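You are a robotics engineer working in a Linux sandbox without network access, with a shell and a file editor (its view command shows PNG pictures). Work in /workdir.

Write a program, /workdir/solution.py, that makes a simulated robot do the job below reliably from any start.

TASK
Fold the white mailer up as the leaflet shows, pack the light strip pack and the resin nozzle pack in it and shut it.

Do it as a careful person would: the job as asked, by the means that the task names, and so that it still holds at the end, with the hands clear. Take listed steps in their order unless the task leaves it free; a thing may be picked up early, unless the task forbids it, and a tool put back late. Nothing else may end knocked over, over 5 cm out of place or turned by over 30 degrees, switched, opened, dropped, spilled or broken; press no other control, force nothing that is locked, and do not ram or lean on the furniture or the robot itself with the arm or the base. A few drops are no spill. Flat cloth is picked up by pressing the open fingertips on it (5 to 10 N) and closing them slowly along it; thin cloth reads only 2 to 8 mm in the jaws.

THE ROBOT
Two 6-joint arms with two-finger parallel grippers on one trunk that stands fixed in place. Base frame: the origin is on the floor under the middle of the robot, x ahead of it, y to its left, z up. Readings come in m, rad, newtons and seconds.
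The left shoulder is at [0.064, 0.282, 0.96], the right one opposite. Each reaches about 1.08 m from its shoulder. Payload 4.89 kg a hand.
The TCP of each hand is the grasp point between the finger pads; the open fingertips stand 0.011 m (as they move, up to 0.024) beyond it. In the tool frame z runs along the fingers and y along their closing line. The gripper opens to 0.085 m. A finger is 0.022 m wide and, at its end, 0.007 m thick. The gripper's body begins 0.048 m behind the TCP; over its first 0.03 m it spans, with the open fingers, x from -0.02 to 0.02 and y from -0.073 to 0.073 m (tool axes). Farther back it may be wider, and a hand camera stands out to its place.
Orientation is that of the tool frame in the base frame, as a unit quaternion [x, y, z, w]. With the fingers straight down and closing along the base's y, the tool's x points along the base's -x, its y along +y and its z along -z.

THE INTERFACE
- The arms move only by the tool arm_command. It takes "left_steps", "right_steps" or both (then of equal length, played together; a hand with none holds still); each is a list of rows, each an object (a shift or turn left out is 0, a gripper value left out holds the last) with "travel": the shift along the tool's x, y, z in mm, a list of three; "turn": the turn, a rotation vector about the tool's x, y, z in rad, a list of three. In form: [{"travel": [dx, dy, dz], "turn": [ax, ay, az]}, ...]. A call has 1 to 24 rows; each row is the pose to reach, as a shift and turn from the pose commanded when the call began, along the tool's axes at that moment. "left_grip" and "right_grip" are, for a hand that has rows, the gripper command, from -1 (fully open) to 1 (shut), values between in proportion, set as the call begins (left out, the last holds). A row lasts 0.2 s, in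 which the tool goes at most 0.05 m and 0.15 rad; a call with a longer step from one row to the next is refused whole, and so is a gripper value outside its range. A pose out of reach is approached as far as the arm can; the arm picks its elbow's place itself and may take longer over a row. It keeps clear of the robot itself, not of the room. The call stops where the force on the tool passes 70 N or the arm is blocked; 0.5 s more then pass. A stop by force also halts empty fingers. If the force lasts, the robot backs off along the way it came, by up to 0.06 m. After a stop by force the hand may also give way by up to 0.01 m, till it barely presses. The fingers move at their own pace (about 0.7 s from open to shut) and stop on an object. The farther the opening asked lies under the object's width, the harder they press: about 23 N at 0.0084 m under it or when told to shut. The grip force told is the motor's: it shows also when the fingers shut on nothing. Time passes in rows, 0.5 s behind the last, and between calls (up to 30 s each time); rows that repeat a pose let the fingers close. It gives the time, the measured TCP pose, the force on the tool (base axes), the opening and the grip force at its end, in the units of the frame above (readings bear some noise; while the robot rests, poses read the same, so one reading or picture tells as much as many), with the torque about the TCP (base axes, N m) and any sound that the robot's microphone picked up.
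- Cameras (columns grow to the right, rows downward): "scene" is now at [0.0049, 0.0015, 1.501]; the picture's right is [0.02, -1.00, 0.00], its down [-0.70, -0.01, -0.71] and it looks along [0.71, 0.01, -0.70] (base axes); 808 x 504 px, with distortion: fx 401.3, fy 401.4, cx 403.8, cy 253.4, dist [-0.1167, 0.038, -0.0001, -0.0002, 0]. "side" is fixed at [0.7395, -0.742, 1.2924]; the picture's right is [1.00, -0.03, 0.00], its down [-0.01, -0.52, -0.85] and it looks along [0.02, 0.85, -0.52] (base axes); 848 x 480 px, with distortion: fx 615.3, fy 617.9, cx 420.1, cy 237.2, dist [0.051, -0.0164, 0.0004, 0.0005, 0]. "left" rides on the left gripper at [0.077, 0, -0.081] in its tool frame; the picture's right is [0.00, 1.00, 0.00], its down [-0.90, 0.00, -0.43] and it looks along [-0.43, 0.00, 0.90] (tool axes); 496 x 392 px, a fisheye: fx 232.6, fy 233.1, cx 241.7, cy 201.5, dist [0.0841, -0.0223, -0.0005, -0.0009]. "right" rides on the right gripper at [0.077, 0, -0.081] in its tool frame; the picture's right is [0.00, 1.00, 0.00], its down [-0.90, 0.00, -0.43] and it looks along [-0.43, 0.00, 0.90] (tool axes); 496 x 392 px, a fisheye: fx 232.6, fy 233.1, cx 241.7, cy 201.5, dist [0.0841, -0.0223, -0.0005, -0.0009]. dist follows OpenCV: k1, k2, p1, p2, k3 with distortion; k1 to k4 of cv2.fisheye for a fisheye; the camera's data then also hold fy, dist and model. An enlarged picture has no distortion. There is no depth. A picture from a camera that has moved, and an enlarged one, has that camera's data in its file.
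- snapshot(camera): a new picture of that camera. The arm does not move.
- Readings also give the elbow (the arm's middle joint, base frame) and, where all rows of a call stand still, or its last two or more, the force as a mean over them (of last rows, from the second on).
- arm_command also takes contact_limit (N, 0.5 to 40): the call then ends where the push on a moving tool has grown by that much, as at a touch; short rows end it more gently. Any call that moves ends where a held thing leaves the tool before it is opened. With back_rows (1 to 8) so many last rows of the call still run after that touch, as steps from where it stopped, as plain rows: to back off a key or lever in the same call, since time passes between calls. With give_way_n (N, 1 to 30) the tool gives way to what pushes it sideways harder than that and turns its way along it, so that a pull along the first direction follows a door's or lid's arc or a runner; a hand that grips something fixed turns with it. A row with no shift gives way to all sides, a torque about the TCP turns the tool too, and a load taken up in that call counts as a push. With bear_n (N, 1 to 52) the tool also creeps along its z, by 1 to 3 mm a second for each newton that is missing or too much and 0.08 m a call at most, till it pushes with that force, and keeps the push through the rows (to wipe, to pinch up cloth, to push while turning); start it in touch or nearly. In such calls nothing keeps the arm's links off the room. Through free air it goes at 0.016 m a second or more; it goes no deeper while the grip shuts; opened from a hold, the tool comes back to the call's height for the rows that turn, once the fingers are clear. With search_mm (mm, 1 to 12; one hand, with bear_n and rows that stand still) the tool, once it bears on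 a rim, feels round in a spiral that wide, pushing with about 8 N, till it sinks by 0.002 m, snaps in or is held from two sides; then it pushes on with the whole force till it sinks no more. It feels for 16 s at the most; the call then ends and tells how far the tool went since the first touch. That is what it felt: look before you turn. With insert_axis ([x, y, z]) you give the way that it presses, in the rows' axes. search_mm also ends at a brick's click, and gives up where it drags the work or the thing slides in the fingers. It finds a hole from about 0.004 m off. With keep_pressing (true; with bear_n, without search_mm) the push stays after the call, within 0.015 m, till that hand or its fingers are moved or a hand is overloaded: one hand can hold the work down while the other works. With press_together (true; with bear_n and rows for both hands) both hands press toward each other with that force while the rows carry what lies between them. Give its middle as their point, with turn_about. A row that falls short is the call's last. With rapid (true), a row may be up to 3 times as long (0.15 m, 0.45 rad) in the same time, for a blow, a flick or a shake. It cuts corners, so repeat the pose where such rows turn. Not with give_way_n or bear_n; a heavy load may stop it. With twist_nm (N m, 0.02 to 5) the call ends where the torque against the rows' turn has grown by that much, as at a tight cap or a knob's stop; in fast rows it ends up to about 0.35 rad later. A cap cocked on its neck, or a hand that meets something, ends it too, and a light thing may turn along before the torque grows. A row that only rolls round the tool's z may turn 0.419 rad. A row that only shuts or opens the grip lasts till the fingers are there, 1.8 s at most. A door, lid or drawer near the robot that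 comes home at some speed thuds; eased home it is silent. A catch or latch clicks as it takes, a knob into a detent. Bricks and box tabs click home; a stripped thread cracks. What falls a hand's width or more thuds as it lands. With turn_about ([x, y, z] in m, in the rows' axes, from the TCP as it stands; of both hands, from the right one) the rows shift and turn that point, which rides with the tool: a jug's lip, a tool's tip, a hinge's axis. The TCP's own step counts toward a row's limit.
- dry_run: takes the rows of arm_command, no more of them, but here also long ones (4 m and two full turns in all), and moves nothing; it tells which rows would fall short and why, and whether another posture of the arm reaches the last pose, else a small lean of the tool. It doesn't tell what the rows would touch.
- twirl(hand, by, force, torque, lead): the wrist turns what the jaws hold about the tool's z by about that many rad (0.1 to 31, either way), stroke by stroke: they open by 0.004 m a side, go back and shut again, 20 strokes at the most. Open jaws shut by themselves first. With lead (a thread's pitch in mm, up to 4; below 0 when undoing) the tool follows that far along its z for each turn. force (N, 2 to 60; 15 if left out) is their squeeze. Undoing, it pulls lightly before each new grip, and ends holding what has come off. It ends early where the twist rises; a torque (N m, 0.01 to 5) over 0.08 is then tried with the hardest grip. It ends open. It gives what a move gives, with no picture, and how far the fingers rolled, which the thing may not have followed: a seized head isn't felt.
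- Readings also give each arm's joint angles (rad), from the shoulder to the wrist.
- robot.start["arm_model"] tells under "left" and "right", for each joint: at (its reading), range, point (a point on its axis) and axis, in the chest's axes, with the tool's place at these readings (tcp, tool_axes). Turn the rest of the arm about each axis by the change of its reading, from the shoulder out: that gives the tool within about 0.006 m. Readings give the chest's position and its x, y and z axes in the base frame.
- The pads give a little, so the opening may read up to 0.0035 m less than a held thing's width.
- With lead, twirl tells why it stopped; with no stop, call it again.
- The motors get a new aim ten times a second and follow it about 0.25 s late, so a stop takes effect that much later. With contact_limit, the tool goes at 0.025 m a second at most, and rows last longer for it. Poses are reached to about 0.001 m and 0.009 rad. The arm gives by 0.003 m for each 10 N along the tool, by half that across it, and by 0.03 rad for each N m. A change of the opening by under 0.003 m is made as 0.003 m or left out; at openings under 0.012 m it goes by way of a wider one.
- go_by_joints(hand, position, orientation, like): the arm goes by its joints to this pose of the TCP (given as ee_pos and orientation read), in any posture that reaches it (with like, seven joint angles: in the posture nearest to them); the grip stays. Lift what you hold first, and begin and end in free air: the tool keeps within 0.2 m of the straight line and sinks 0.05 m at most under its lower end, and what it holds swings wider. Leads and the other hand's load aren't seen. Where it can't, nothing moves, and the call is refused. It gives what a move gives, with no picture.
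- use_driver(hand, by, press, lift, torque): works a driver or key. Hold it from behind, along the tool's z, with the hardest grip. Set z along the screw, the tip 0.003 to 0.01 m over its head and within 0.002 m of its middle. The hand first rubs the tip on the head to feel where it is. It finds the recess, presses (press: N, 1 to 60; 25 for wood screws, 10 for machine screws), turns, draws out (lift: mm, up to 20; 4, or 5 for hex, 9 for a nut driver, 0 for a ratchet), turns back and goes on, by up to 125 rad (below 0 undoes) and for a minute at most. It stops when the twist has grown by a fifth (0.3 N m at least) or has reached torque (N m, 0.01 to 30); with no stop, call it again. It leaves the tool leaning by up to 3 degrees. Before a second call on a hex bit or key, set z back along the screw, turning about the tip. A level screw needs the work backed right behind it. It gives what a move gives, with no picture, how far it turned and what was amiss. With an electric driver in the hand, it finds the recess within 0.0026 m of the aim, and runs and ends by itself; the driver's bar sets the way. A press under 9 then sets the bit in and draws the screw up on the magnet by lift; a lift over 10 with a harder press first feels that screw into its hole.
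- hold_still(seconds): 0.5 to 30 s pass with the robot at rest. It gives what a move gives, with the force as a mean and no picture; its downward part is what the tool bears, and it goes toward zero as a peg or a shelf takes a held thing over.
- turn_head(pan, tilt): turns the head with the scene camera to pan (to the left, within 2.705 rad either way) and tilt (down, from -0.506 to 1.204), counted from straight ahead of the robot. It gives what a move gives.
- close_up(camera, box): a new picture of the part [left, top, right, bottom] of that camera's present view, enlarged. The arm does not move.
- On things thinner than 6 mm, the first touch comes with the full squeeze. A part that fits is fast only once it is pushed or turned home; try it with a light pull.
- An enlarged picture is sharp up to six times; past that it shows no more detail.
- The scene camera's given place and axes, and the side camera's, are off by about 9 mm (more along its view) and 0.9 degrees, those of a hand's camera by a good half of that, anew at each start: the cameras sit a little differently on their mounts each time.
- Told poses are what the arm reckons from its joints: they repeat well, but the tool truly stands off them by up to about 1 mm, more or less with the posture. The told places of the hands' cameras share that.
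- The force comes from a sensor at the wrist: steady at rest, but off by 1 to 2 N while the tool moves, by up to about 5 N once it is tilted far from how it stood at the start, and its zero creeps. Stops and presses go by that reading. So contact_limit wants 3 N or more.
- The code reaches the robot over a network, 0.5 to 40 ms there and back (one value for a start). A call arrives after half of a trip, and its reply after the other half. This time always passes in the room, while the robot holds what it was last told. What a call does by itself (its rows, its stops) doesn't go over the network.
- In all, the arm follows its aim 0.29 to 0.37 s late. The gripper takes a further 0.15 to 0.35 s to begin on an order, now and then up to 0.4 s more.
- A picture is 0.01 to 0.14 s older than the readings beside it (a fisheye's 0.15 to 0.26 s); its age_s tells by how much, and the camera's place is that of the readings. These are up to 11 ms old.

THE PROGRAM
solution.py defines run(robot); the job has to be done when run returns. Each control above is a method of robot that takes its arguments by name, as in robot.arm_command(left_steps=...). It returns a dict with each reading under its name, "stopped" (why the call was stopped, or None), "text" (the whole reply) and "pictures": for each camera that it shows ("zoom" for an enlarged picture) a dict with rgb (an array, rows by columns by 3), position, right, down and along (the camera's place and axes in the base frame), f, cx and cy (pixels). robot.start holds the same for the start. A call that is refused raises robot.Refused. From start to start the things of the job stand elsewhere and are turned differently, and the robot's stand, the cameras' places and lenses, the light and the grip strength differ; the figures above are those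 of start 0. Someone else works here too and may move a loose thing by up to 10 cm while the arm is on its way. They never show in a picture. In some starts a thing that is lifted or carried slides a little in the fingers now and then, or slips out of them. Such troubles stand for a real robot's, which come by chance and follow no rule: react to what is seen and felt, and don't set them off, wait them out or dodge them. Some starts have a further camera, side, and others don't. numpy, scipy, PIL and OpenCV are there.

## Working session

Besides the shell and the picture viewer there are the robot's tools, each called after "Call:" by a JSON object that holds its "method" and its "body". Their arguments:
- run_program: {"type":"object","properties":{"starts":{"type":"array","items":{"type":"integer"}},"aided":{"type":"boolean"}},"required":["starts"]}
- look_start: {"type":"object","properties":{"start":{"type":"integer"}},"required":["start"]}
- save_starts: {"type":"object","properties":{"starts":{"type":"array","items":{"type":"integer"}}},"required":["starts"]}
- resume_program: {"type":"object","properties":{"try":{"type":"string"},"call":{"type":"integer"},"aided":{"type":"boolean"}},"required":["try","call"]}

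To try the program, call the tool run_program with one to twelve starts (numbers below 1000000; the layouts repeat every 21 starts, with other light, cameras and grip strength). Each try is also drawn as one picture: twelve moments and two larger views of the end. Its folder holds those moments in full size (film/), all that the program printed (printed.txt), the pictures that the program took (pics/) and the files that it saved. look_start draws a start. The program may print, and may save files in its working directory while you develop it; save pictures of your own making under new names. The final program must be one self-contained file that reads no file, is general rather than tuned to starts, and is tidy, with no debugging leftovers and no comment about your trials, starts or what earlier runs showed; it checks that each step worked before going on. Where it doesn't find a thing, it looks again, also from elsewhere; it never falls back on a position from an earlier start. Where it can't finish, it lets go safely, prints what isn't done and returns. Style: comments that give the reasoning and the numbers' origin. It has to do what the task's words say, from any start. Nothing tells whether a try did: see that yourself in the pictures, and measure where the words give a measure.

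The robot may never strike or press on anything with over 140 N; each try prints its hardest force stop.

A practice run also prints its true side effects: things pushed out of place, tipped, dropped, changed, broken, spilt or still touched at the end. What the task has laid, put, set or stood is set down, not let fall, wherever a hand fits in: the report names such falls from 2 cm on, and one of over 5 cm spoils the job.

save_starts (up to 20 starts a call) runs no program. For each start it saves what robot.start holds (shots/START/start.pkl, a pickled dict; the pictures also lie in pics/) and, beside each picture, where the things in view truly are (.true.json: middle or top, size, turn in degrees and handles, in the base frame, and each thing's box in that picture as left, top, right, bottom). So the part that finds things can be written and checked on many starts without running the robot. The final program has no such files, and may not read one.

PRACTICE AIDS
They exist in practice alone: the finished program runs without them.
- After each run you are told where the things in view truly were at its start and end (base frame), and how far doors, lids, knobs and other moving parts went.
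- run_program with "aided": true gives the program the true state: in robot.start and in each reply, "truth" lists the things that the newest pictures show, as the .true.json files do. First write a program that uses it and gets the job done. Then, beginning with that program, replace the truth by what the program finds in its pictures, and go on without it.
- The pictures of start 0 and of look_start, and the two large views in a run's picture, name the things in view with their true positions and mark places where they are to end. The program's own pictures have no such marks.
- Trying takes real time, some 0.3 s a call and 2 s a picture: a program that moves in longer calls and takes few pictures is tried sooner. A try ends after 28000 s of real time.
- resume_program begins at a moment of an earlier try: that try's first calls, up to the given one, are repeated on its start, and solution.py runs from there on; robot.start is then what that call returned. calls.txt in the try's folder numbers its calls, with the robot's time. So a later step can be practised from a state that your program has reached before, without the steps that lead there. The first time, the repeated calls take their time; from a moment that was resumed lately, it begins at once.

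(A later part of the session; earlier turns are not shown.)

```bash
cd /workdir; cat dev/aid.py dev/fake.py dev/build.py; cat dev/simclear.py; cat dev/lg.sh
```

```text
# ================================ development hooks ================================
import pickle, time
np.set_printoptions(precision=1, suppress=True, linewidth=200)
RESUME = []
QUIET = False
SHORT = {'front wall': 'front', 'back wall': 'back', 'lid': 'lid', 'tuck flap': 'tuck'}
for s_ in ('right ', 'left '):
    for a_, b_ in (('front ear', 'front ear'), ('back ear', 'back ear'), ('lid wing', 'wing'), ('outer wall', 'wall'), ('wall top', 'top'), ('inner wall', 'inner')):
        SHORT[s_ + a_] = s_ + b_
def ab(n): return n if ' ' not in n else n[0].upper() + {'front ear': 'fe', 'back ear': 'be', 'wing': 'wing', 'wall': 'out', 'top': 'top', 'inner': 'in'}[n.split(' ', 1)[1]]
def t_angles(T): return {SHORT[t['name'][13:]]: t['now'] for t in T if 'now' in t and t['name'][13:] in SHORT}
def t_thing(T, name='white mailer'):
    for t in T:
        if t['name'] == name: return t
ARM_MODEL = {'left': {'at': [-0.03421, 0.32201, 0.0, 1.42384, 1.74411, 1.56765, -0.03264], 'range': [[-2.96706, 2.96706], [-1.65806, 1.95477], [0.0, 0.0], [0.03491, 2.86234], [-1.15192, 4.76475], [-2.96706, 2.96706], [-3.05433, 3.05433]], 'point': [[0.06, 0.42, 0.0], [0.0647, 0.2821, 0.0], [0.0647, 0.2821, 0.0], [0.1947, 0.4176, 0.4031], [0.5805, 0.4308, 0.3348], [0.5848, 0.3038, 0.3348], [0.6846, 0.3069, 0.2346]], 'axis': [[0.0, 0.0, -1.0], [-0.0341, 0.9994, 0.0], [0.0, 0.0, 0.0], [-0.0341, 0.9994, 0.0], [0.0341, -0.9994, 0.0], [0.9994, 0.0341, -0.0019], [0.0018, 0.0032, 1.0]], 'slides': [False, False, False, False, False, False, False], 'tcp': [0.6843, 0.3065, 0.0926], 'tool_axes': [[-1.0, -0.0015, 0.0018], [-0.0015, 1.0, -0.0032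], [-0.0018, -0.0032, -1.0]]}, 'right': {'at': [-0.12095, 0.29339, 0.0, 1.65667, 1.94883, 1.57149, -0.1206], 'range': [[-2.96706, 2.96706], [-1.65806, 1.95477], [0.0, 0.0], [0.03491, 2.86234], [-1.15192, 4.76475], [-2.96706, 2.96706], [-3.05433, 3.05433]], 'point': [[0.06, -0.42, 0.0], [0.0766, -0.283, 0.0], [0.0766, -0.283, 0.0], [0.1828, -0.4279, 0.4068], [0.5443, -0.4718, 0.2617], [0.5597, -0.3457, 0.2617], [0.6588, -0.3579, 0.1616]], 'axis': [[0.0, 0.0, 1.0], [0.1206, 0.9927, 0.0], [0.0, 0.0, 0.0], [0.1206, 0.9927, 0.0], [-0.1206, -0.9927, 0.0], [-0.9927, 0.1206, 0.0012], [-0.0013, -0.0006, -1.0]], 'slides': [False, False, False, False, False, False, False], 'tcp': [0.6586, -0.3579, 0.0195], 'tool_axes': [[-1.0, 0.0004, 0.0013], [0.0004, 1.0, -0.0006], [-0.0013, -0.0006, -1.0]]}}
class Proxy:
    def __init__(s, r): s.r = r; s.start = {'arm_model': ARM_MODEL, **r.start}; s.Refused = r.Refused; s.n = 0; s.T = r.start.get('truth', []); s.t0 = time.time()
    def __getattr__(s, k):
        f = getattr(s.r, k)
        def g(**a):
            s.n += 1; r = f(**a)
            if k in ('snapshot', 'close_up'): s.T = r.get('truth', [])
            return r
        return g
def note(*a):
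    with open('full.log', 'a') as f: print(*a, file=f)
def keep(kind, **d):
    with open('data.pkl', 'ab') as f: pickle.dump((kind, d), f)
def slim(p):
    p = {k: v for k, v in p.items() if k != 'white'}
    p['rgb'] = cv2.imencode('.png', p['rgb'])[1]
    if 'hands' in p: p['hands'] = cv2.imencode('.png', p['hands'])[1]
    return p
def truth_text(self, box):
    T = self.hands.robot.T; m = t_thing(T); A = t_angles(T)
    d = '' if m is None else ' box %s %.0f t%s' % (box.local(np.array(m['centre']) * 1000).round().astype(int), wrap(m['yaw'] - box.yaw), m['tilt'])
    old = getattr(self, 'old', {}); ch = {k: v for k, v in A.items() if abs(v - old.get(k, 0)) >= 1.5}
    self.old = {**old, **ch}
    return d + ' ' + ' '.join(f'{ab(k)}={v:.0f}' for k, v in ch.items())
def _log(self, tag, side=RIGHT):
    H = self.hands; p, R = self.box.local_pose(H.pose(side), side); w = H.opening(side)
    F = self.box.axes.T @ H.force(side) * [side, 1, 1]
    if not QUIET: self.eyes.zoom(self.box.point([(-200, -110, 0), (200, 110, 220)]))
    note(f"  {tag}: #{H.robot.n} t={H.reply['time_s']:.0f}", (p + R @ [0, 0, tip_depth(w)]).round().astype(int), 'F', F.round().astype(int), 'w%.0f' % w + ('' if QUIET else truth_text(self, self.box)))
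def _seen(self, camera, creases, box, folds, share):
    T = self.hands.robot.T; A = t_angles(T)
    keep('look', n=self.hands.robot.n, pic=slim(camera.picture), error=self.eyes.errors['scene'], box=(self.box.origin, self.box.yaw), folds=dict(self.folds), creases=creases, truth=T)
    err = ' '.join(f'{ab(k)}:{folds[k]:.0f}/{A.get(k, np.nan):.0f}' for k in folds if k in creases or abs(folds[k] - A.get(k, folds[k])) > 5)
    note(f'  look #{self.hands.robot.n} {share:.2f} moved', self.box.local(box.origin)[:2].round().astype(int), '%.1f' % (box.yaw - self.box.yaw), '|' + truth_text(self, box), '|', err)
def _calibrated(self, pictures, first, x, scenes):
    keep('cal', pics=[slim(p) for p in pictures], first=slim(first.picture), x=x, truth=self.hands.robot.T)
    note('  calibrated', x[:4], np.round(x[4:], 2).tolist(), ['%.2f' % (a / max(b, 1)) for a, b in (agreement(*p) for p in scenes(x))], truth_text(self, Frame(x[:3], x[3])))
def _pack_seen(self, camera, name, height, found):
    t = t_thing(self.hands.robot.T, name); H = self.hands
    keep('pack', n=H.robot.n, pic=slim(camera.picture), error=self.eyes.errors['right'], name=name, height=height, grey=self.eyes.greys['right'], truth=t, pose=H.pose(RIGHT))
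    s = '' if t is None else 'true %s %.0f t%s' % (self.box.local(np.array(t['centre']) * 1000).round(), wrap(t['yaw'] - self.box.yaw - 90, 180), t['tilt'])
    note(f'  {name} #{H.robot.n}', s, ['%.1f %s %.0f' % (m, self.box.local(f.origin)[:2], wrap(f.yaw - self.box.yaw, 180)) for m, f in found[:2]])
def _begins(self, name):
    H = self.hands; e = self.eyes
    st = dict(name=name, time=H.reply['time_s'], n=H.robot.n, box=(self.box.origin, self.box.yaw), folds=self.folds, unsure=self.unsure, table=self.table and vars(self.table), errors=e.errors, greys=e.greys,
              wide=e.wide and {**{k: v for k, v in e.wide.items() if k != 'white'}, 'rgb': e.wide['rgb'].shape}, aim=H.aim, clicks=(H.clicks, self.clicks_before), old=getattr(self, 'old', {}))
    pickle.dump(st, open('state_%d.pkl' % H.robot.n, 'wb'))
    note(f"== {name} #{H.robot.n} t={H.reply['time_s']:.0f} real {time.time() - H.robot.t0:.0f}", st['table'] and {k: round(v) for k, v in st['table'].items() if k != 'corners'} if 'front and' in name else '')
def _resumed(self, steps):
    if not RESUME: return steps
    st = min(map(pickle.loads, RESUME), key=lambda st: sum(np.linalg.norm(st['aim'][s][0] - self.hands.pose(s)[0]) for s in HAND) + abs(st.get('time', self.hands.reply['time_s']) - self.hands.reply['time_s']))
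    self.hands.robot.n = st['n']; self.box = Frame(*st['box']); self.folds = st['folds']; self.unsure = st.get('unsure', set()); self.old = st['old']
    self.hands.clicks, self.clicks_before = st.get('clicks', (0, {}))
    if st['table']: self.table = Table.__new__(Table); vars(self.table).update(st['table'])
    e = self.eyes; e.errors = st['errors']; e.greys = st['greys']; e.wide = st['wide'] and {**st['wide'], 'rgb': np.zeros(st['wide']['rgb'], 'u1')}; self.hands.aim = st['aim']
    return steps[[n for n, _ in steps].index(st['name']):]
def _troubled(self):
    import traceback, sys
    note('TROUBLE', sys.exc_info()[1], [f'{f.name}:{f.lineno}' for f in traceback.extract_tb(sys.exc_info()[2])][1:])
    if self.eyes.wide: self.log('trouble')
    self.count = getattr(self, 'count', 0) + 1
    if self.count > MAX_TROUBLES: raise SystemExit
MAX_TROUBLES = 1
def setup(robot):
    p = Proxy(robot); job = Job(p); job.resumed(job.steps()); H = job.hands
    H.aim = {s: H.pose(s) for s in HAND}
    return p, job, H
def true_box(job):
    job.eyes.zoom(job.box.point([(-200, -110, 0), (200, 110, 220)])); m = t_thing(job.hands.robot.T)
    job.box = Frame([m['centre'][0]*1000, m['centre'][1]*1000, 730], m['yaw'])
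def fine(job, tag, side):
    H = job.hands; p, R = job.box.local_pose(H.pose(side), side); w = H.opening(side)
    F = job.box.axes.T @ H.force(side) * [side, 1, 1]
    job.eyes.zoom(job.box.point([(-200, -110, 0), (200, 110, 220)])); A = t_angles(H.robot.T)
    o, t, i = (A.get(f'{HAND[side]} {n}', np.nan) for n in ('wall', 'top', 'inner'))
    tab = np.array([88.2, 1.4]) + 58.9 * np.array(cos_sin(o)) + 7 * np.array(cos_sin(o + t)) + 59.2 * np.array(cos_sin(o + t + i))
    note(f"  {tag}: #{H.robot.n}", (p + R @ [0, 0, tip_depth(w)]).round(1), 'F', F.round().astype(int), 'w%.1f g%.1f' % (w, H.read(side, 'grip_force')), 'out %.1f top %.1f in %.1f' % (o, t, i), 'tab', tab.round(1),
         'fe %.0f be %.0f front %.1f back %.1f' % tuple(A.get(k, np.nan) for k in (f'{HAND[side]} front ear', f'{HAND[side]} back ear', 'front', 'back')))
Bench.fine = fine
Bench.log = _log; Bench.seen = _seen; Bench.calibrated = _calibrated; Bench.pack_seen = _pack_seen; Bench.begins = _begins; Bench.resumed = _resumed; Bench.troubled = _troubled
Bench.touched = lambda self, p, w: note('  felt %.1f w%.0f' % ((p[0] + p[1] @ [0, 0, tip_depth(w)])[2] - CARD, w))
_call = Hands.call
def _logged_call(self, rows, openings, options):
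    why = _call(self, rows, openings, options)
    heard = re.findall('heard:.*', self.reply['text'])
    if heard: note('    #%d' % self.robot.n, heard)
    with open('calls.log', 'a') as f:
        extra = [l for l in self.reply['text'].split('\n') if not re.match(r'(left_|right_|time_s|chest|head|truth|(left|right) joints allow)', l)]
        f.write('#%d t=%.1f %s n=%d %s %s e=%s F=%s | %s\n' % (self.robot.n, self.reply['time_s'], list(rows), len(next(iter(rows.values()))), openings, {k: v for k, v in options.items() if k != 'insert_axis'},
                [(self.pose(s)[0] - self.aim[s][0]).round(1).tolist() for s in rows], [self.force(s).round().tolist() for s in HAND], ' '.join(extra)[:400]))
    return why
Hands.call = _logged_call
_run = run
def run(robot):
    p = Proxy(robot)
    try: _run(p)
    except SystemExit: pass
    note('END #%d real %.0f' % (p.n, time.time() - p.t0))
"""Kinematic stand-in: plays the job's moves with ideal folds; gives poses for clearance and reach checks."""
import sys, pickle, re
sys.path.insert(0, '/workdir/dev')
import numpy as np, geo
src = ''.join(open(f'/workdir/src/{n}.py').read() for n in ('a_core', 'b_vision', 'c_bench', 'd_job'))
src = '\n'.join(l for l in src.split('\n') if not l.endswith('#dev'))
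exec(compile(src, 'job', 'exec'))
START = pickle.load(open('/workdir/shots/0/start.pkl', 'rb'))
MODEL = START['arm_model']
def fk(side, q):
    m = MODEL[HAND[side]]; o, A, P, AX = np.array([0, 0, 960.]), np.eye(3), [], []
    for a, at, p, ax in zip(q, m['at'], m['point'], m['axis']):
        p = np.array(p) * 1000; P.append(o + A @ p); AX.append(A @ ax)
        S = turn(ax, np.degrees(a - at)); o, A = o + A @ (p - S @ p), A @ S
    return o + A @ (np.array(m['tcp']) * 1000), A @ np.array(m['tool_axes']).T, np.array(P), np.array(AX)
def ik(side, pose, q):
    lo, hi = np.array(MODEL[HAND[side]]['range']).T
    for _ in range(30):
        p, R, P, AX = fk(side, q)
        e = np.r_[pose[0] - p, 300 * rotvec(pose[1] @ R.T)]
        if np.linalg.norm(e) < 0.3: break
        J = np.vstack([np.cross(AX, p - P).T, 300 * AX.T])
        d = np.linalg.solve(J.T @ J + 100 * np.eye(7), J.T @ e)
        q = np.clip(q + d * min(1, 0.3 / np.abs(d).max()), lo, hi)
    return q, np.linalg.norm(e)
def links(side, q):
    """capsules (a, b, r, name) of the arm"""
    p, R, P, AX = fk(side, q); ax = AX[1] * side   # toward the inside
    w2 = P[6] - 100 * R[:, 2]
    return [(P[1], P[3] + 138 * ax, 58, 'upper'), (P[3] - 55 * ax, P[3] + 200 * ax, 60, 'elbow'), (P[3], P[4], 42, 'fore'), (P[4] - 45 * ax, P[5], 42, 'w1'),
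            (P[5] + 0.5 * (P[5] - w2), w2, 42, 'w2'), (w2 - 50 * R[:, 2], P[6], 42, 'w3')]
class FakeHands(Hands):
    def __init__(s, job):
        s.job = job; s.clicks = 0; s.carrying = False; s.rec = []; s.w = {RIGHT: 85, LEFT: 85}; s.at = {}
        s.reply = {'time_s': 0}
    def pose(s, side): return s.at[side]
    def opening(s, side): return max(s.w[side], 2)
    def force(s, side): return np.zeros(3)
    def read(s, side, name): return 4
    def wait(s, t): pass
    def call(s, rows, openings, options):
        import traceback
        tag = '/'.join([f.name for f in traceback.extract_stack() if f.filename == 'job' and f.name not in ('move', 'go', 'fold')][:3])
        s.w.update(openings)
        for i in range(len(next(iter(rows.values())))):
            for side in rows: s.at[side] = s.aim[side] = rows[side][i]
            if not s.rec or any(np.linalg.norm(s.rec[-1][1][k][0] - s.at[k][0]) + 100 * np.abs(s.rec[-1][1][k][1] - s.at[k][1]).max() > 0.5 for k in HAND) or s.rec[-1][2] != s.w:
                s.rec.append((tag, dict(s.at), dict(s.w), s.job.box, dict(s.job.folds), list(rows)))
class Fake(Job):
    def __init__(s, table):
        s.hands = FakeHands(s); s.folds = dict.fromkeys(list(PANELS)[1:], 0.0); s.unsure = set(); s.clicks_before = {}; s.table = table; s.inside = []
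    def look(s, *a): pass
    def check_place(s, *a, **k): pass
    def press(s, side, force, depth=18):
        p, R = s.here(side); tip = (p + R @ [0, 0, tip_depth(s.hands.w[side])])[2]
        s.go(side, s.here(side, (0, 0, -min(depth, tip - (4 if tip < 40 else 62)))))
    def square_walls(s, side):
        super().square_walls(side); s.hands.clicks += 2
    def clamp(s, side):
        s.hands.w[side] = 9
        if s.locked(-side): s.hands.clicks += 2
    def lid_is_down(s): return True
    def packed(s, name): return name in s.inside
    def pack_under_hand(s, *a): return s.pack
    def find_pack(s, name): return s.pack
    def set_down(s):
        super().set_down(); s.inside.append(PACKS[len(s.inside)])
def clouds(r, side):
    C, N = geo.grip_cloud(r[2][side]); p, R = r[1][side]
    return p + C @ R.T, N
def box_dist(X, lo, hi):
    d = np.maximum(np.array(lo) - X, X - np.array(hi))
    return np.linalg.norm(np.maximum(d, 0), axis=-1) + np.minimum(d.max(-1), 0)
def room_dist(X, f, m):
    return {'counter': box_dist(X, (-2000, -3000, 0), (f + 130, m - 866, 865)), 'table': box_dist(X, (f, m - 680, 690), (f + 700, m + 900, 730)),
            'bottle': box_dist(X, (f - 263, m - 1020, 865), (f - 197, m - 954, 1060)), 'polish': box_dist(X, (f + 60, m + 330, 730), (f + 330, m + 600, 805)),
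            'leaflet': box_dist(X, (f + 480, m - 470, 730), (f + 700, m + 600, 1030))}
def solve(side, pose, q=None):
    if q is not None:
        q2, e = ik(side, pose, q)
        return q2, e
    q = np.array(MODEL[HAND[side]]['at']); a = fk(side, q)[:2]
    for t in np.linspace(0, 1, 15): q, e = ik(side, between(a, pose, t), q)
    return q, e
def check(rec, yaw, f, m, every=2):
    """per tag: worst reach miss, room clearance, arm-arm clearance. yaw: the room's turn in the robot's frame"""
    W = turn(Z, yaw); q = {s: None for s in HAND}; out = {}; last = {}; caps = {}
    for r in rec[::every]:
        o = out.setdefault(r[0], {'miss': (0,), 'room': (1e9,), 'arms': (1e9,), 'j': []})
        for s in HAND:
            if s in last and np.allclose(last[s][0], r[1][s][0]) and np.allclose(last[s][1], r[1][s][1]): continue
            last[s] = r[1][s]
            q[s], e = solve(s, (W @ r[1][s][0], W @ r[1][s][1]), q[s])
            o['miss'] = max(o['miss'], (round(float(e)), HAND[s][0], round(float(np.degrees(q[s][3]))), round(float(np.degrees(q[s][6])))))
            o['j'].append((s, q[s]))
            L = links(s, q[s]); X = np.vstack([np.linspace(a, b, 10) for a, b, _, _ in L]) @ W; R = np.repeat([l[2] for l in L], 10); N = np.repeat([l[3] for l in L], 10)
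            caps[s] = X, R, N
            for k, d in room_dist(X, f, m).items():
                i = (d - R).argmin(); o['room'] = min(o['room'], (round(float((d - R)[i])), HAND[s][0], k, str(N[i])))
        (A, RA, NA), (B, RB, NB) = caps[RIGHT], caps[LEFT]
        D = np.linalg.norm(A[:, None] - B, axis=2) - RA[:, None] - RB; i, j = np.unravel_index(D.argmin(), D.shape)
        o['arms'] = min(o['arms'], (round(float(D[i, j])), str(NA[i]), str(NB[j])))
    return out
def report(out, room=40, arms=25):
    for k, o in out.items():
        el = [np.degrees(q[3]) for s, q in o['j']] or [90]
        t = [f"MISS {o['miss']}" * (o['miss'][0] > 1), f"room {o['room']}" * (o['room'][0] < room), f"arms {o['arms']}" * (o['arms'][0] < arms), f'elbow {min(el):.0f}' * int(min(el) < 25), f'elbow {max(el):.0f}' * int(max(el) > 150)]
        if any(t): print('  ', k, ' '.join(x for x in t if x))
"""build.py final | dev [NAME=VALUE ...] [state.pkl] [extra.py]"""
import sys,glob
src=''.join(open(f).read() for f in sorted(glob.glob('/workdir/src/*.py')))
if sys.argv[1]=='final': src=''.join(l for l in src.splitlines(True) if not l.rstrip().endswith('#dev'))
else:
    src+=open('/workdir/dev/aid.py').read()
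    for a in sys.argv[2:]:
        if a.endswith('.pkl'): src+='RESUME.append(%r)\n'%open(a,'rb').read()
        elif a.endswith('.py'): src+=open('/workdir/dev/'+a).read()
        else: src+=a+'\n'
open('/workdir/solution.py','w').write(src)
compile(src,'solution.py','exec')
"""offline: bring_to + clear_packs with ideal moves on the saved layouts"""
exec(open('/workdir/dev/vlib.py').read())
rng=np.random.default_rng(1)
def layout(n):
    T={}
    for f in glob.glob(f'/workdir/shots/{n}/pics/*.true.json'):
        for v in json.load(open(f)).values():
            if isinstance(v,list):
                for t in v: T[t['name']]=t
    st=pickle.load(open(f'/workdir/shots/{n}/start.pkl','rb')); cam=Camera(st['pictures']['scene'],np.zeros(6))
    box=search_mailer(cam,Frame(cam.drop_to(730,cam.position+cam.axes[:,2]),0),{},350,range(0,360,5))
    tb=Table(cam,box); m=T['white mailer']; d=np.array(m['centre'])*1000-box.origin
    tb.front=min((590,640,690),key=lambda f:abs(f-tb.front-d[0])); tb.left=min((137,187,237,287),key=lambda f:abs(f-tb.left-d[1])); tb.right=tb.left-680; tb.back=tb.back+d[0]
    return dict(box=(m['centre'][0]*1000,m['centre'][1]*1000,m['yaw']),packs={k:(T[k]['centre'][0]*1000,T[k]['centre'][1]*1000,T[k]['yaw']+90) for k in PACKS},table=vars(tb))
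try: L=pickle.load(open('/workdir/dev/layouts.pkl','rb'))
except Exception: L={n:layout(n) for n in range(20)}; pickle.dump(L,open('/workdir/dev/layouts.pkl','wb'))
class Sim(Job):
    def __init__(s,l,shift):
        s.folds=dict.fromkeys(list(PANELS)[1:],0.0); s.table=Table.__new__(Table); vars(s.table).update(l['table'])
        s.box=Frame([*l['box'][:2],730],l['box'][2]); s.P={k:Frame([*v[:2],730],v[2]) for k,v in l['packs'].items()}; s.ev=[]; s.locked=lambda side: False
        if shift:
            k=PACKS[rng.integers(2)]
            for _ in range(100):
                f=Frame(s.P[k].origin+[*(rng.uniform(30,100)*np.array(cos_sin(rng.uniform(0,360)))),0],s.P[k].yaw)
                o=s.P[PACKS[1-PACKS.index(k)]]
                if cKDTree(s.box.point(EDGE_POINT)).query(f.point(PACK))[0].min()>10 and not f.near(o,90,360) and f.origin[0]>s.table.front+40 and f.origin[1]>s.table.right+40 and f.origin[0]<s.table.back-40 and np.abs(s.box.local(f.origin)-[0,46,0]).max()>200: s.P[k]=f; break
    def look(s,*a): pass
    def park(s,*a): pass
    def duster_on_blank(s): return None
    def find_pack(s,n): return s.P[n]
    def pick(s,n,p): s.held=n; s.ev.append(n[0].upper())
    def over_pack(s,p,z): return p
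    def carry(s,p): s.P[s.held]=p; s.ev[-1]+='(%d,%d)'%(s.table.left-238-p.origin[1],p.origin[0]-s.table.front-22)
    def set_down(s): pass
    def drag(s,side,way):
        way=way[np.abs(way[:,3]-way[0,3])<=84]; f=s.frame_at(way[-1]); sw=abs(way[-1,3]-way[0,3]); s.ev.append('d')
        s.box=Frame(f.origin+[*rng.normal(0,1.5+sw/8,2),0],f.yaw+rng.normal(0,0.7+sw/10))
for n,l in L.items():
    s=Sim(l,False)
    try: s.to_edge()
    except Trouble as e: s.ev.append('FAIL '+str(e))
    bad=0
    for i in range(int(sys.argv[1])):
        q=Sim(l,i%4>0)
        try: q.to_edge()
        except Trouble as e: bad+=1
    print(n,l['table']['front'],l['table']['left'],round(l['table']['back']),' '.join(s.ev),'| bad',bad)
#!/bin/bash
# short log: drops uneventful looks
for r in "$@"; do echo "##### $r"; python3 - "$r" <<'PY'
import sys,re
for l in open(f'/workdir/runs/{sys.argv[1]}/full.log'):
    l=l.rstrip()
    if l.startswith('  felt'): continue
    m=re.match(r'  look #\d+ ([\d.]+) moved \[ *(-?\d+) +(-?\d+)\] (-?[\d.]+) \| box \[ *(-?\d+) +(-?\d+) +(-?\d+)\] (-?\d+) t(\d+) (.*)\| ?(.*)',l)
    if m:
        g=m.groups()
        if float(g[0])>=0.8 and max(abs(int(g[i])) for i in (1,2,4,5))<3 and abs(float(g[3]))<1 and abs(int(g[7]))<2 and not g[9].strip(): continue
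    print(re.sub(r' +',' ',l).replace('| box','|')[:200])
PY
done
```

```bash
cd /workdir; cat dev/plan.py; ls -t /tmp/*.py | head -20; cat /tmp/t1.py; cat dev/geo.py | sed -n 1,137p | grep -n "^def\|^class"
```

```text
exec(open('/workdir/dev/fake.py').read())
def arm_points(side, p, R):
    """analytic, usual posture. p (...,3), R (...,3,3) in the robot's frame."""
    B = np.array([60, -420 * side, 960.]); z = R[..., 2]
    W2 = p - 242 * z; d = W2 - B; rho = np.hypot(d[..., 0], d[..., 1])
    pan = np.arctan2(d[..., 1], d[..., 0]) - side * np.arcsin(np.minimum(127 / rho, 1))
    r = np.stack([np.cos(pan), np.sin(pan), 0 * pan], -1); n = np.stack([-np.sin(pan), np.cos(pan), 0 * pan], -1)
    a5 = np.cross(z, n); s5 = np.linalg.norm(a5, axis=-1, keepdims=True); a5 = a5 / s5
    W1i = W2 - 100 * a5; W1 = W1i - 127 * side * n
    a, h = ((W1 - B) * r).sum(-1), (W1 - B)[..., 2]; D = np.hypot(a, h)
    el = np.arctan2(h, a) + np.arccos(np.clip((423.5 ** 2 + D ** 2 - 392 ** 2) / (2 * 423.5 * D), -1, 1))
    E = B + 423.5 * (np.cos(el)[..., None] * r + np.sin(el)[..., None] * Z)
    x = R[..., 0]; q7 = np.degrees(np.arctan2((np.cross(-a5, x) * z).sum(-1), (-a5 * x).sum(-1)))
    ax = side * n
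    caps = [(B + 138 * ax, E + 138 * ax, 56), (E - 55 * ax, E + 200 * ax, 60), (E, W1, 42), (W1 - 45 * ax, W1i, 42), (W1i + 0.5 * (W1i - W2), W2, 42), (W2 - 50 * z, p - 90 * z, 42)]
    t = np.linspace(0, 1, 6)[:, None]
    X = np.concatenate([u[..., None, :] + (v - u)[..., None, :] * t for u, v, _ in caps], -2)
    return dict(D=D, rho=rho, q7=q7, s5=s5[..., 0], X=X, el=np.degrees(el))
RAD = np.repeat([56, 60, 42, 42, 42, 42], 6); NAME = np.repeat(['upper', 'elbow', 'fore', 'w1', 'w2', 'w3'], 6)
def local_rec(rec):
    """poses in the box frame; a hand that has not moved in this part is left out"""
    used = set(); P = {s: [] for s in HAND}
    for r in rec:
        used |= set(r[5])
        for s in HAND:
            p = r[3].local(r[1][s][0]); ok = s in used and np.hypot(p[0], p[1]) < 300 and p[2] < 290
            P[s].append((p, r[3].axes.T @ r[1][s][1], ok))
    return {s: tuple(np.array(c) for c in zip(*P[s])) for s in HAND}
def margins(L, place, yaw, f, m, every=3, head=False):
    F = Frame([*place[:2], 730], -90 + place[2]); W = turn(Z, yaw); out = {}; A = {}
    for s in HAND:
        p, R, ok = (c[::every] for c in L[s])
        if not ok.any(): continue
        a = arm_points(s, F.point(p) @ W.T, W @ F.axes @ R); A[s] = a, ok; h = HAND[s][0]
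        out[h + '-far'] = 812 - a['D'][ok].max(); out[h + '-near'] = min(a['D'][ok].min() - 135, a['rho'][ok].min() - 140)
        out[h + '-roll'] = 3 * (172 - np.abs(a['q7'][ok]).max()); out[h + '-sing'] = 300 * (a['s5'][ok].min() - 0.15)
        X = a['X'][ok] @ W
        for k, d in room_dist(X, f, m).items(): out[h + '-' + k] = (d - RAD).min() - (0 if k == 'table' else 15)
    if len(A) == 2:
        ok = A[RIGHT][1] & A[LEFT][1]
        if ok.any(): out['arms'] = (np.linalg.norm(A[RIGHT][0]['X'][ok][:, :, None] - A[LEFT][0]['X'][ok][:, None], axis=-1) - RAD[:, None] - RAD).min()
    return out
def worst(o, n=3): return ' '.join(f'{k}={v:.0f}' for k, v in sorted(o.items(), key=lambda kv: kv[1])[:n])
_margins = margins
def margins(L, place, yaw, f, m, every=3):
    out = _margins(L, place, yaw, f, m, every); F = Frame([*place[:2], 730], -90 + place[2]); W = turn(Z, yaw)
    for s in HAND:
        p, R, ok = (c[::every] for c in L[s])
        if not ok.any(): continue
        X = arm_points(s, F.point(p[ok]) @ W.T, W @ F.axes @ R[ok])['X']; h = HAND[s][0]
        out[h + '-plate'] = (box_dist(X[:, 12:], (-300, -580, 750), (200, 580, 797)) - RAD[12:]).min() - 10
        own = np.concatenate([X[:, :5], np.broadcast_to(np.array([60, -420 * s, 960.]), X[:, :1].shape), (X[:, :1] + [60, -420 * s, 960.]) / 2, np.broadcast_to(np.array([60, -420 * s, 860.]), X[:, :1].shape)], 1)
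        out[h + '-self'] = (np.linalg.norm(X[:, 18:, None] - own[:, None], axis=-1) - 42 - 62).min() - 10
    return out
def cross(L): return {-s: v for s, v in L.items()}
def support(place, pts, f, m):
    P = Frame([*place[:2], 730], -90 + place[2]).point([(u, v, 0) for u, v in pts])
    return min(P[:, 0].min() - f, P[:, 1].min() - (m - 680))
def overhang(place, pt, f):
    return f - Frame([*place[:2], 730], -90 + place[2]).point((*pt, 0))[0]
/tmp/t7.py
/tmp/t6.py
/tmp/sol070.py
/tmp/v1.py
/tmp/t5.py
/tmp/t4.py
/tmp/t3.py
/tmp/t2.py
/tmp/t1.py
/tmp/v3.py
/tmp/v2.py
/tmp/t.py
/tmp/lay2.py
/tmp/lay.py
/tmp/cal.py
/tmp/c_stages_old.py
/tmp/c1.py
/tmp/m5.py
/tmp/m4.py
/tmp/m3.py
exec(open('/workdir/dev/fake.py').read())
class T: front, left, right, back = 640, 287, -393, 1100
job = Fake(T); H = job.hands
job.box = Frame([662, 49, 730], -90); job.pack = Frame([800, -280, 730], -90)
def bring_to(x, y, slack): job.box = Frame([x, y, 730], -90)
job.bring_to = bring_to
for s in HAND: H.at[s] = SQUARE.pose((np.array([490, 540, 990]), attitude()), s)
H.aim = dict(H.at)
for n, f in job.steps()[1:]: f()
print(len(H.rec))
worst = {}
for r in H.rec:
    (A, NA), (B, NB) = clouds(r, RIGHT), clouds(r, LEFT)
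    w = worst.setdefault(r[0], [(1e9,), (1e9,)])
    if np.linalg.norm(r[1][RIGHT][0] - r[1][LEFT][0]) < 400:
        d, i = cKDTree(A).query(B, distance_upper_bound=60); k = d.argmin()
        if np.isfinite(d[k]): w[0] = min(w[0], (round(d[k], 1), str(NA[i[k]]), str(NB[k])))
    for s in r[5]:
        X, N = clouds(r, s)
        d = np.hypot(np.maximum(T.front - X[:, 0], 0), np.maximum(X[:, 2] - 730, 0) + np.maximum(700 - X[:, 2], 0)) + np.minimum(0, np.maximum(T.front - X[:, 0], X[:, 2] - 730))
        k = d.argmin(); w[1] = min(w[1], (round(d[k], 1), HAND[s], str(N[k]), r[3].local(X[k]).round().tolist()))
for k, v in worst.items():
    if v[0][0] < 30 or v[1][0] < 14: print(k, '| hands', v[0] if v[0][0] < 30 else '', '| table', v[1] if v[1][0] < 14 else '')
4:def _r(ax,a): return Rot.from_rotvec(np.asarray(ax,float)*a).as_matrix()
5:def mx(P): return [(-u,v) for u,v in P]
6:def my(P): return [(u,-v) for u,v in P]
7:def sym(P): return P+mx(P)[::-1]
23:def frames(A):
30:def poly_sdf(P,Q):
36:def panel_dist(n,T,X):
39:def boxv(x,y,z): return np.array([(a,b,c) for a in x for b in y for c in z],float)
40:def prism(yz,hx): return np.array([(s*hx,y,z) for y,z in yz for s in (-1,1)],float)
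41:def bar(a,b,r,hx): return prism([(p[0]+r*np.cos(t),p[1]+r*np.sin(t)) for p in (a,b) for t in np.arange(8)*np.pi/4],hx)
42:def tipz(w): return -77.5+np.sqrt(57.5**2-(w/2-5.6)**2)+44.3
43:def grip_parts(w):
62:def surf(Vs,d):
70:def grip_cloud(w):
76:def clear(p,R,w,A,lim=8,skip=()):
94:def fk(h,q):
101:def q0(h): return np.array(AM[h]['at'])[JI]
102:def ik(h,p,R,q=None):
111:def capsules(h,q):
114:def arm_cloud(h,q,w):
118:def hands_gap(ql,wl,qr,wr):
122:def draw(A,hands,az=-30,el=30,sz=420,sc=1.0,ctr=(0,20,70)):
```

```bash
cd /workdir; for f in t3 t4 t5 t6; do echo "--- $f"; cat /tmp/$f.py; done; sed -n 8,92p dev/geo.py
```

```text
--- t3
exec(open('/workdir/dev/plan.py').read())
f, m = 640, 337
class T: front, left, right, back = f, m, m - 680, f + 466
job = Fake(T); H = job.hands
job.box = Frame([f + 22, m - 238, 730], -90); job.pack = Frame([f + 100, m - 600, 730], -90)
job.bring_to = lambda *a: None
for s in HAND: H.at[s] = SQUARE.pose((np.array([490, 540, 990]), attitude()), s)
H.aim = dict(H.at)
R = {}
for n, fn in job.steps()[1:]:
    k = len(H.rec); fn(); R[n] = H.rec[k:]
    job.park(*HAND)
e = R['fold the front and back walls']; tags = [r[0] for r in e]
first = lambda rec, key: next(i for i, r in enumerate(rec) if key in r[0])
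last = lambda rec, key: max(i for i, r in enumerate(rec) if key in r[0])
parts = {'crease': e[:first(e, 'press_base')], 'front': e[first(e, 'press_base'):first(e, 'hold_flap')], 'back': e[first(e, 'hold_flap'):]}
for s in ('right', 'left'):
    parts['ears ' + s] = R[f'fold the {s} ears']; w = R[f'fold and lock the {s} wall']
    parts['raise ' + s] = w[:first(w, 'roll_side')]; parts['lock ' + s] = w[:first(w, 'raise_side')] + w[first(w, 'roll_side'):]
    parts['wings ' + s] = R[f"fold the lid's {s} wing"]
parts['pack'] = [r for r in R['pack the resin nozzle pack'] if 'pick' not in r[0]]; parts['close'] = R['shut the lid']
L = {k: local_rec(v) for k, v in parts.items()}
M = np.diag([-1., 1, 1])
for k in ('crease', 'front', 'back', 'pack', 'close'):
    L[k + ' mirrored'] = {-s: (p @ M, M @ R @ np.diag([1., -1, 1]), ok) for s, (p, R, ok) in L[k].items()}
pickle.dump(L, open('/tmp/L.pkl', 'wb'))
q = np.array(MODEL['right']['at']); p, Rr, P, AX = fk(RIGHT, q); a = arm_points(RIGHT, p, Rr); print(a['X'][12], P[3], a['X'][17], P[4], a['q7'], np.degrees(q[6]))
for k in L:
    print('%-16s' % k, '| std590:', worst(margins(L[k], (612, 49, 0), 0, 590, 287), 2), '| std690:', worst(margins(L[k], (712, -101, 0), 0, 690, 137), 2))
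--- t4
exec(open('/workdir/dev/plan.py').read())
L = pickle.load(open('/tmp/L.pkl', 'rb')); f, m = 640, 337
PRESS = {'crease': [(-40, 90), (0, 54)], 'front': [(2, 25), (62, 25)], 'back': [(-182, 12), (0, 0)], 'ears right': [(-182, 12), (0, 0)], 'raise right': [(-46, -3), (0, 0)], 'lock right': [(-46, -3), (85, 0), (-85, 0)],
         'wings right': [(-20, 54), (0, 0)], 'pack': [(60, 0), (-60, 0)], 'close': [(-88, 0), (60, 0)]}
UNDER = {'crease': (35, -85), 'front': (35, -85), 'raise right': (178, -50)}
for k in L:
    base = k.replace(' mirrored', '').replace('left', 'right'); sg = -1 if k != base else 1
    pts = [(sg * u, v) for u, v in PRESS[base]]
    places = [(x, y, w) for x in (f + 22, f + 45, f + 70, f + 100) for y in range(-280, 100, 30) for w in (range(-90, 91, 15) if base not in ('crease', 'front') else (0,))]
    places = [p for p in places if support(p, pts, f, m) >= 18 and (base not in UNDER or overhang(p, (sg * UNDER[base][0], UNDER[base][1]), f) >= 27)]
    for name, LL in (('', L[k]), ('crossed', cross(L[k]))):
        res = sorted(((min(o.values()), pl, worst(o)) for pl in places for o in [margins(LL, pl, 45, f, m, 6)]), reverse=True)
        if res[0][0] > -70: print('%-24s' % (k + ' ' + name), *res[0][1:], ' n>10:', sum(r[0] > 10 for r in res))
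--- t5
exec(open('/workdir/dev/plan.py').read())
f, m = 640, 337
def room_dist(X, f, m):
    r = m - 680
    return {'counter': np.maximum(X[..., 1] - (r - 186), X[..., 2] - 865), 'bottle': np.maximum(X[..., 1] - (r - 270), X[..., 2] - 1060),
            'leaflet': np.maximum(f + 466 + 0.3 * (X[..., 2] - 730) - X[..., 0], X[..., 2] - 1030)}
def pack(poses, side):
    M = np.diag([side, 1., 1]); return np.array([M @ p for p, R in poses]), np.array([M @ R @ np.diag([1., side, 1]) for p, R in poses]), np.ones(len(poses), bool)
def front(a):
    c, s = cos_sin(a); return touching(np.array([35, -54 - 45 * c, 1.4 + 45 * s]), s * V + c * Z, attitude(out=30, back=np.interp(a, (30, 130), (-35, -15))))
def back(a, u=50):
    c, s = cos_sin(a); radius = np.interp(a, (45, 85, 130), (180, 145, 70))
    return touching(np.array([u, 54 + radius * c, 1.4 + radius * s]), -s * V + c * Z, attitude(out=np.interp(a, (110, 145), (58, 35)), back=np.interp(a, (30, 70, 100), (-10, 22, 10))))
def rais(a, o=(30, 30), b=(-35, -35)):
    c, s = cos_sin(a)
    return touching(np.array([88.2 + 90 * c, np.interp(a, (20, 60), (-38, -25)), 1.4 + 90 * s]), -s * U + c * Z, attitude(out=np.interp(a, (20, 93), o), back=np.interp(a, (50, 93), b)))
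def roll(a):
    outer, roll = min(a, 90), max(a - 90, 0); place = np.array([88.2, 10, 1.4])
    for length, slope in ((58.9, outer), (7, outer + roll / 2), (np.interp(roll, (0, 90, 120, 135), (36, 30, 35, 44)), outer + roll)):
        c, s = cos_sin(slope); place = place + length * np.array([c, 0, s])
    return touching(place, -s * U + c * Z, attitude(out=np.interp(a, (40, 90, 135, 180, 210, 225), (58, 50, 40, 25, 15, 8)), back=-38), 40)
def ear(end, a):
    c, s = cos_sin(a); radius = np.interp(a, (70, 110), (42, 36))
    axes = attitude(out=np.interp(a, (0, 90, 140), (15, 25, 20)), back=np.interp(a, (0, 90, 140), (-15, -5, 5))) if end < 0 else attitude(out=np.interp(a, (40, 90, 140), (45, 32, 20)), back=np.interp(a, (0, 40, 90, 140), (12, 8, -7, -17)))
    return touching(np.array([84.8 + radius * c, end * (54 - radius * s), 12]), -s * U - end * c * V, axes)
def wing(a):
    c, s = cos_sin(a); return touching(np.array([77.1 + 36 * c, 54 - 36 * s, 118]), -s * U - c * V, turn(Z, np.interp(a, (0, 90, 150), (15, -15, -45))) @ attitude(out=65))
H = lambda u, v, z, ax, w: ([tips_at((u, v, z), ax, w), tips_at((u, v, z + 60), ax, w)], (u + (w / 2 if abs(ax[0, 1]) > .7 else 0), v))
FLAP = [H(182, 12, 3, attitude(out=5, spin=90), 50), H(182, 12, 3, attitude(out=28, spin=90), 50), H(178, -5, 3, attitude(back=-25), 40)]
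BASEH = [H(46, -3, 3, attitude(out=11, spin=90), 24), H(25, -3, 3, attitude(out=25, spin=90), 24), H(25, 22, 3, attitude(back=-25), 40), H(88, -3, 62, attitude(out=32, spin=90), 70)]
TUCK = [H(20, 54, 183, attitude(back=-5, spin=90), 0), H(40, 54, 183, attitude(out=25, back=-5, spin=90), 0)]
under = lambda u, v, **k: [touching(np.array([u, v - 20, -24]), Z, attitude(**{'out': 30, 'back': -35, **k}))]
def run(name, side, work, holds, edge=False, pressed=(), ys=range(-280, 110, 15)):
    places = [(f + 22, y, 0) for y in ys] if edge else [(x, y, w) for x in (f + 22, f + 45, f + 70, f + 100) for y in range(-280, 100, 30) for w in range(-75, 1, 15)]
    for i, (hp, pt) in enumerate(holds):
        L = {side: pack([p for p in work for _ in hp], side), -side: pack(hp * len(work), -side)}
        pts = [(-side * pt[0], pt[1]), (0, 0)] + [(side * u, v) for u, v in pressed]
        res = sorted(((min(o.values()), pl, worst(o)) for pl in places if support(pl, pts, f, m) >= 10 for o in [margins(L, pl, 45, f, m, 1)]), reverse=True)
        if res[0][0] > -40: print('%-18s' % name, i, *res[0][1:], ' n>10:', sum(r[0] > 10 for r in res), [r[1][1] for r in res if r[0] > 0] if edge else '')
run('front', RIGHT, under(35, -113) + [front(a) for a in (0, 60, 100, 146)], [H(32, 25, 3, attitude(), 60), H(40, 90, 3, attitude(out=10, spin=90), 24)], True)
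run('back', LEFT, [back(16, 120)] + [back(a) for a in (16, 45, 70, 100, 145)], FLAP, True)
for s in HAND:
    run('ears ' + HAND[s], s, [ear(e, a) for e in (1, -1) for a in (-48, 0, 90, 150)], FLAP)
    for o, b in (((30, 30), (-35, -35)), ((0, 25), (-35, -25)), ((-10, 20), (-35, -25))):
        run('raise %s %d' % (HAND[s], o[0]), s, under(178, -50, out=o[0]) + [rais(a, o, b) for a in (0, 30, 60, 93)], BASEH, True)
    run('lock ' + HAND[s], s, [roll(a) for a in (40, 90, 135, 180, 225)] + [tips_at((84.7, 18, 8), attitude(back=-38), 12)], BASEH[:2] + BASEH[3:], pressed=[(85, -5), (-85, 0)])
    run('wing ' + HAND[s], s, [wing(a) for a in (-40, 0, 90, 150)], TUCK)
--- t6
exec(open('/workdir/dev/plan.py').read())
rng=np.random.default_rng(0)
for side in HAND:
    poses=[SQUARE.pose((np.array([rng.uniform(0,400),rng.uniform(500,800),rng.uniform(740,950)]),attitude(rng.uniform(0,60),rng.uniform(-40,20),rng.uniform(-80,90))),side) for _ in range(50)]
    X,st,lim=arm_shape(side,poses); a=arm_points(side,np.array([p for p,_ in poses]),np.array([r for _,r in poses]))
    print(np.abs(X[:,::8]-a['X'][:,::6]).max(), np.abs(X[:,7::8]-a['X'][:,5::6]).max(), np.abs(809.5-st-a['D']).max(), lim.min(), np.abs(a['q7']).max())
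EAR=[(84.8,57.2),(130.3,57.3),(134.2,61.3),(134.2,94.7),(109.3,109),(84.8,111.6)]
WING=[(77.1,114.5),(88.7,118),(100.6,125.8),(114.5,141.6),(126.5,160),(126.5,193.2),(77.1,210.3)]
OUT=[(88.2,-54),(93,-55.4),(147.1,-55.4),(147.1,55.4),(93,55.4),(88.2,54)]
TOP=[(147.1,-51.5),(154.1,-51.5),(154.1,51.5),(147.1,51.5)]
INN=[(154.1,-51.5),(210.1,-48.2),(210.1,48.2),(154.1,51.5)]
PAN={'base':(None,None,None,[(-88.2,-54),(88.2,-54),(88.2,54),(-88.2,54)]),
 'front':('base',(0,-54),(-1,0),sym([(84.8,-54),(84.8,-113.2)])),
 'back':('base',(0,54),(1,0),sym([(84.8,54),(84.8,113.2)])),
 'lid':('back',(0,113.2),(1,0),sym([(77.1,113.2),(77.1,217.5)])),
 'tuck':('lid',(0,217.5),(1,0),sym([(72.2,217.5),(72.2,250),(66.3,264.4),(52,270.3)]))}
for s,n in ((1,'R'),(-1,'L')):
    f=(lambda P:P) if s>0 else mx
    PAN[n+'fe']=('front',(s*84.8,0),(0,-s),f(my(EAR))); PAN[n+'be']=('back',(s*84.8,0),(0,-s),f(EAR))
    PAN[n+'wing']=('lid',(s*77.1,0),(0,-s),f(WING)); PAN[n+'out']=('base',(s*88.2,0),(0,-s),f(OUT))
    PAN[n+'top']=(n+'out',(s*147.1,0),(0,-s),f(TOP)); PAN[n+'in']=(n+'top',(s*154.1,0),(0,-s),f(INN))
def frames(A):
    T={'base':(np.eye(3),np.array([0,0,1.4]))}
    for n,(par,p,ax,_) in PAN.items():
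        if par is None: continue
        R,t=T[par]; Q=_r((*ax,0),np.radians(A.get(n,0))); p=np.array([*p,0.])
        T[n]=(R@Q,t+R@(p-Q@p))
    return T
def poly_sdf(P,Q):
    P=np.asarray(P,float); a=P; b=np.roll(P,-1,0); e=b-a
    w=Q[:,None,:]-a; t=np.clip((w*e).sum(-1)/(e*e).sum(-1),0,1)
    d=np.linalg.norm(w-t[...,None]*e,axis=-1).min(1)
    cr=e[:,0]*w[...,1]-e[:,1]*w[...,0]
    return np.where((cr>=0).all(1)|(cr<=0).all(1),-d,d)
def panel_dist(n,T,X):
    R,t=T[n]; L=(X-t)@R; a=poly_sdf(PAN[n][3],L[:,:2]); b=np.abs(L[:,2])-1.4
    return np.hypot(np.maximum(a,0),np.maximum(b,0))+np.minimum(np.maximum(a,b),0)
def boxv(x,y,z): return np.array([(a,b,c) for a in x for b in y for c in z],float)
def prism(yz,hx): return np.array([(s*hx,y,z) for y,z in yz for s in (-1,1)],float)
def bar(a,b,r,hx): return prism([(p[0]+r*np.cos(t),p[1]+r*np.sin(t)) for p in (a,b) for t in np.arange(8)*np.pi/4],hx)
def tipz(w): return -77.5+np.sqrt(57.5**2-(w/2-5.6)**2)+44.3
def grip_parts(w):
    G={}; tz=tipz(w); h=w/2
    ang=np.arcsin((37-0)/57.5)-np.arcsin((h-5.6)/57.5)
    kn=np.array([30.6,-83.5])+31.8*np.array([np.cos(ang-0.13),np.sin(ang-0.13)])
    for s,n in ((1,'+'),(-1,'-')):
        m=np.array([1,s,1.])
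        G['pad'+n]=boxv((-11,11),(h,h+6.5),(tz-37.5,tz))*m
        G['backing'+n]=prism([(h+6,tz-6),(h+10,tz-6),(h+12.5,tz-10),(h+12.5,tz-38),(h+6,tz-38)],7.5)*m
        G['follower'+n]=bar((h+7.6,tz-44.3),(h+25.6,tz-50.8),6,14)*m
        G['link'+n]=bar((13.2,-77.5),(h+7.6,tz-44.3),6,17.5)*m
        G['coupler'+n]=bar(kn,(h+25.6,tz-50.8),6,15)*m
        G['driver'+n]=bar((30.6,-83.5),kn,7,6)*m
    G['palm']=prism([(-22,-48.5),(22,-48.5),(41,-78),(37,-100),(-37,-100),(-41,-78)],19.5)
    cyl=lambda r,z0,z1:np.array([(r*np.cos(t),r*np.sin(t),z) for t in np.arange(16)*np.pi/8 for z in (z0,z1)])
    G['body']=cyl(38,-98,-190)
    G['box']=boxv((-54,-31),(-14,14),(-120,-81))
    G['cam']=np.array([(x,y,z) for x,z in ((63,-92),(86,-82),(97,-105),(74,-116)) for y in (-13,13)],float)
    G['stalk']=np.array([(x,y,z) for x,z in ((36,-126),(36,-116),(72,-110),(70,-100)) for y in (-5,5)],float)
    return G
def surf(Vs,d):
    H=ConvexHull(Vs); out=[]
    for tri in H.simplices:
        a,b,c=Vs[tri]; n=int(max(np.linalg.norm(b-a),np.linalg.norm(c-a),np.linalg.norm(c-b))/d)+1
        out+=[a+(b-a)*i/n+(c-a)*j/n for i in range(n+1) for j in range(n+1-i)]
    out=np.array(out); _,i=np.unique(np.round(out/(d*0.6)),axis=0,return_index=True)
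    return np.vstack([out[i],Vs])
_c={}
def grip_cloud(w):
    w=int(round(w))
    if w not in _c:
        G=grip_parts(w); P=[surf(v,2.5 if k[:3] in('pad','bac') else 4 if k!='body' else 8) for k,v in G.items()]
        _c[w]=(np.vstack(P),np.concatenate([[k]*len(p) for k,p in zip(G,P)]))
    return _c[w]
def clear(p,R,w,A,lim=8,skip=()):
    """p: TCP in mailer frame mm. returns list of (dist,panel,part,point)"""
    C,N=grip_cloud(w); X=p+C@R.T; T=frames(A); out=[]
    for n in PAN:
        if n in skip: continue
        d=panel_dist(n,T,X); i=d.argmin()
        if d[i]<lim:
            out.append((round(d[i],1),n,str(N[i]),np.round(X[i]).astype(int).tolist()))
            m=~np.char.startswith(N,'pad')&~np.char.startswith(N,'backing')
            if not m[i]:
                j=np.where(m)[0][d[m].argmin()]
                if d[j]<lim: out.append((round(d[j],1),n,str(N[j]),np.round(X[j]).astype(int).tolist()))
    i=X[:,2].argmin()
    if X[i,2]<lim: out.append((round(X[i,2],1),'table',str(N[i]),[]))
    return [(float(a),*b) for a,*b in sorted(out)]
# ---- arms
AM=pickle.load(open('/workdir/shots/0/start.pkl','rb'))['arm_model']
```

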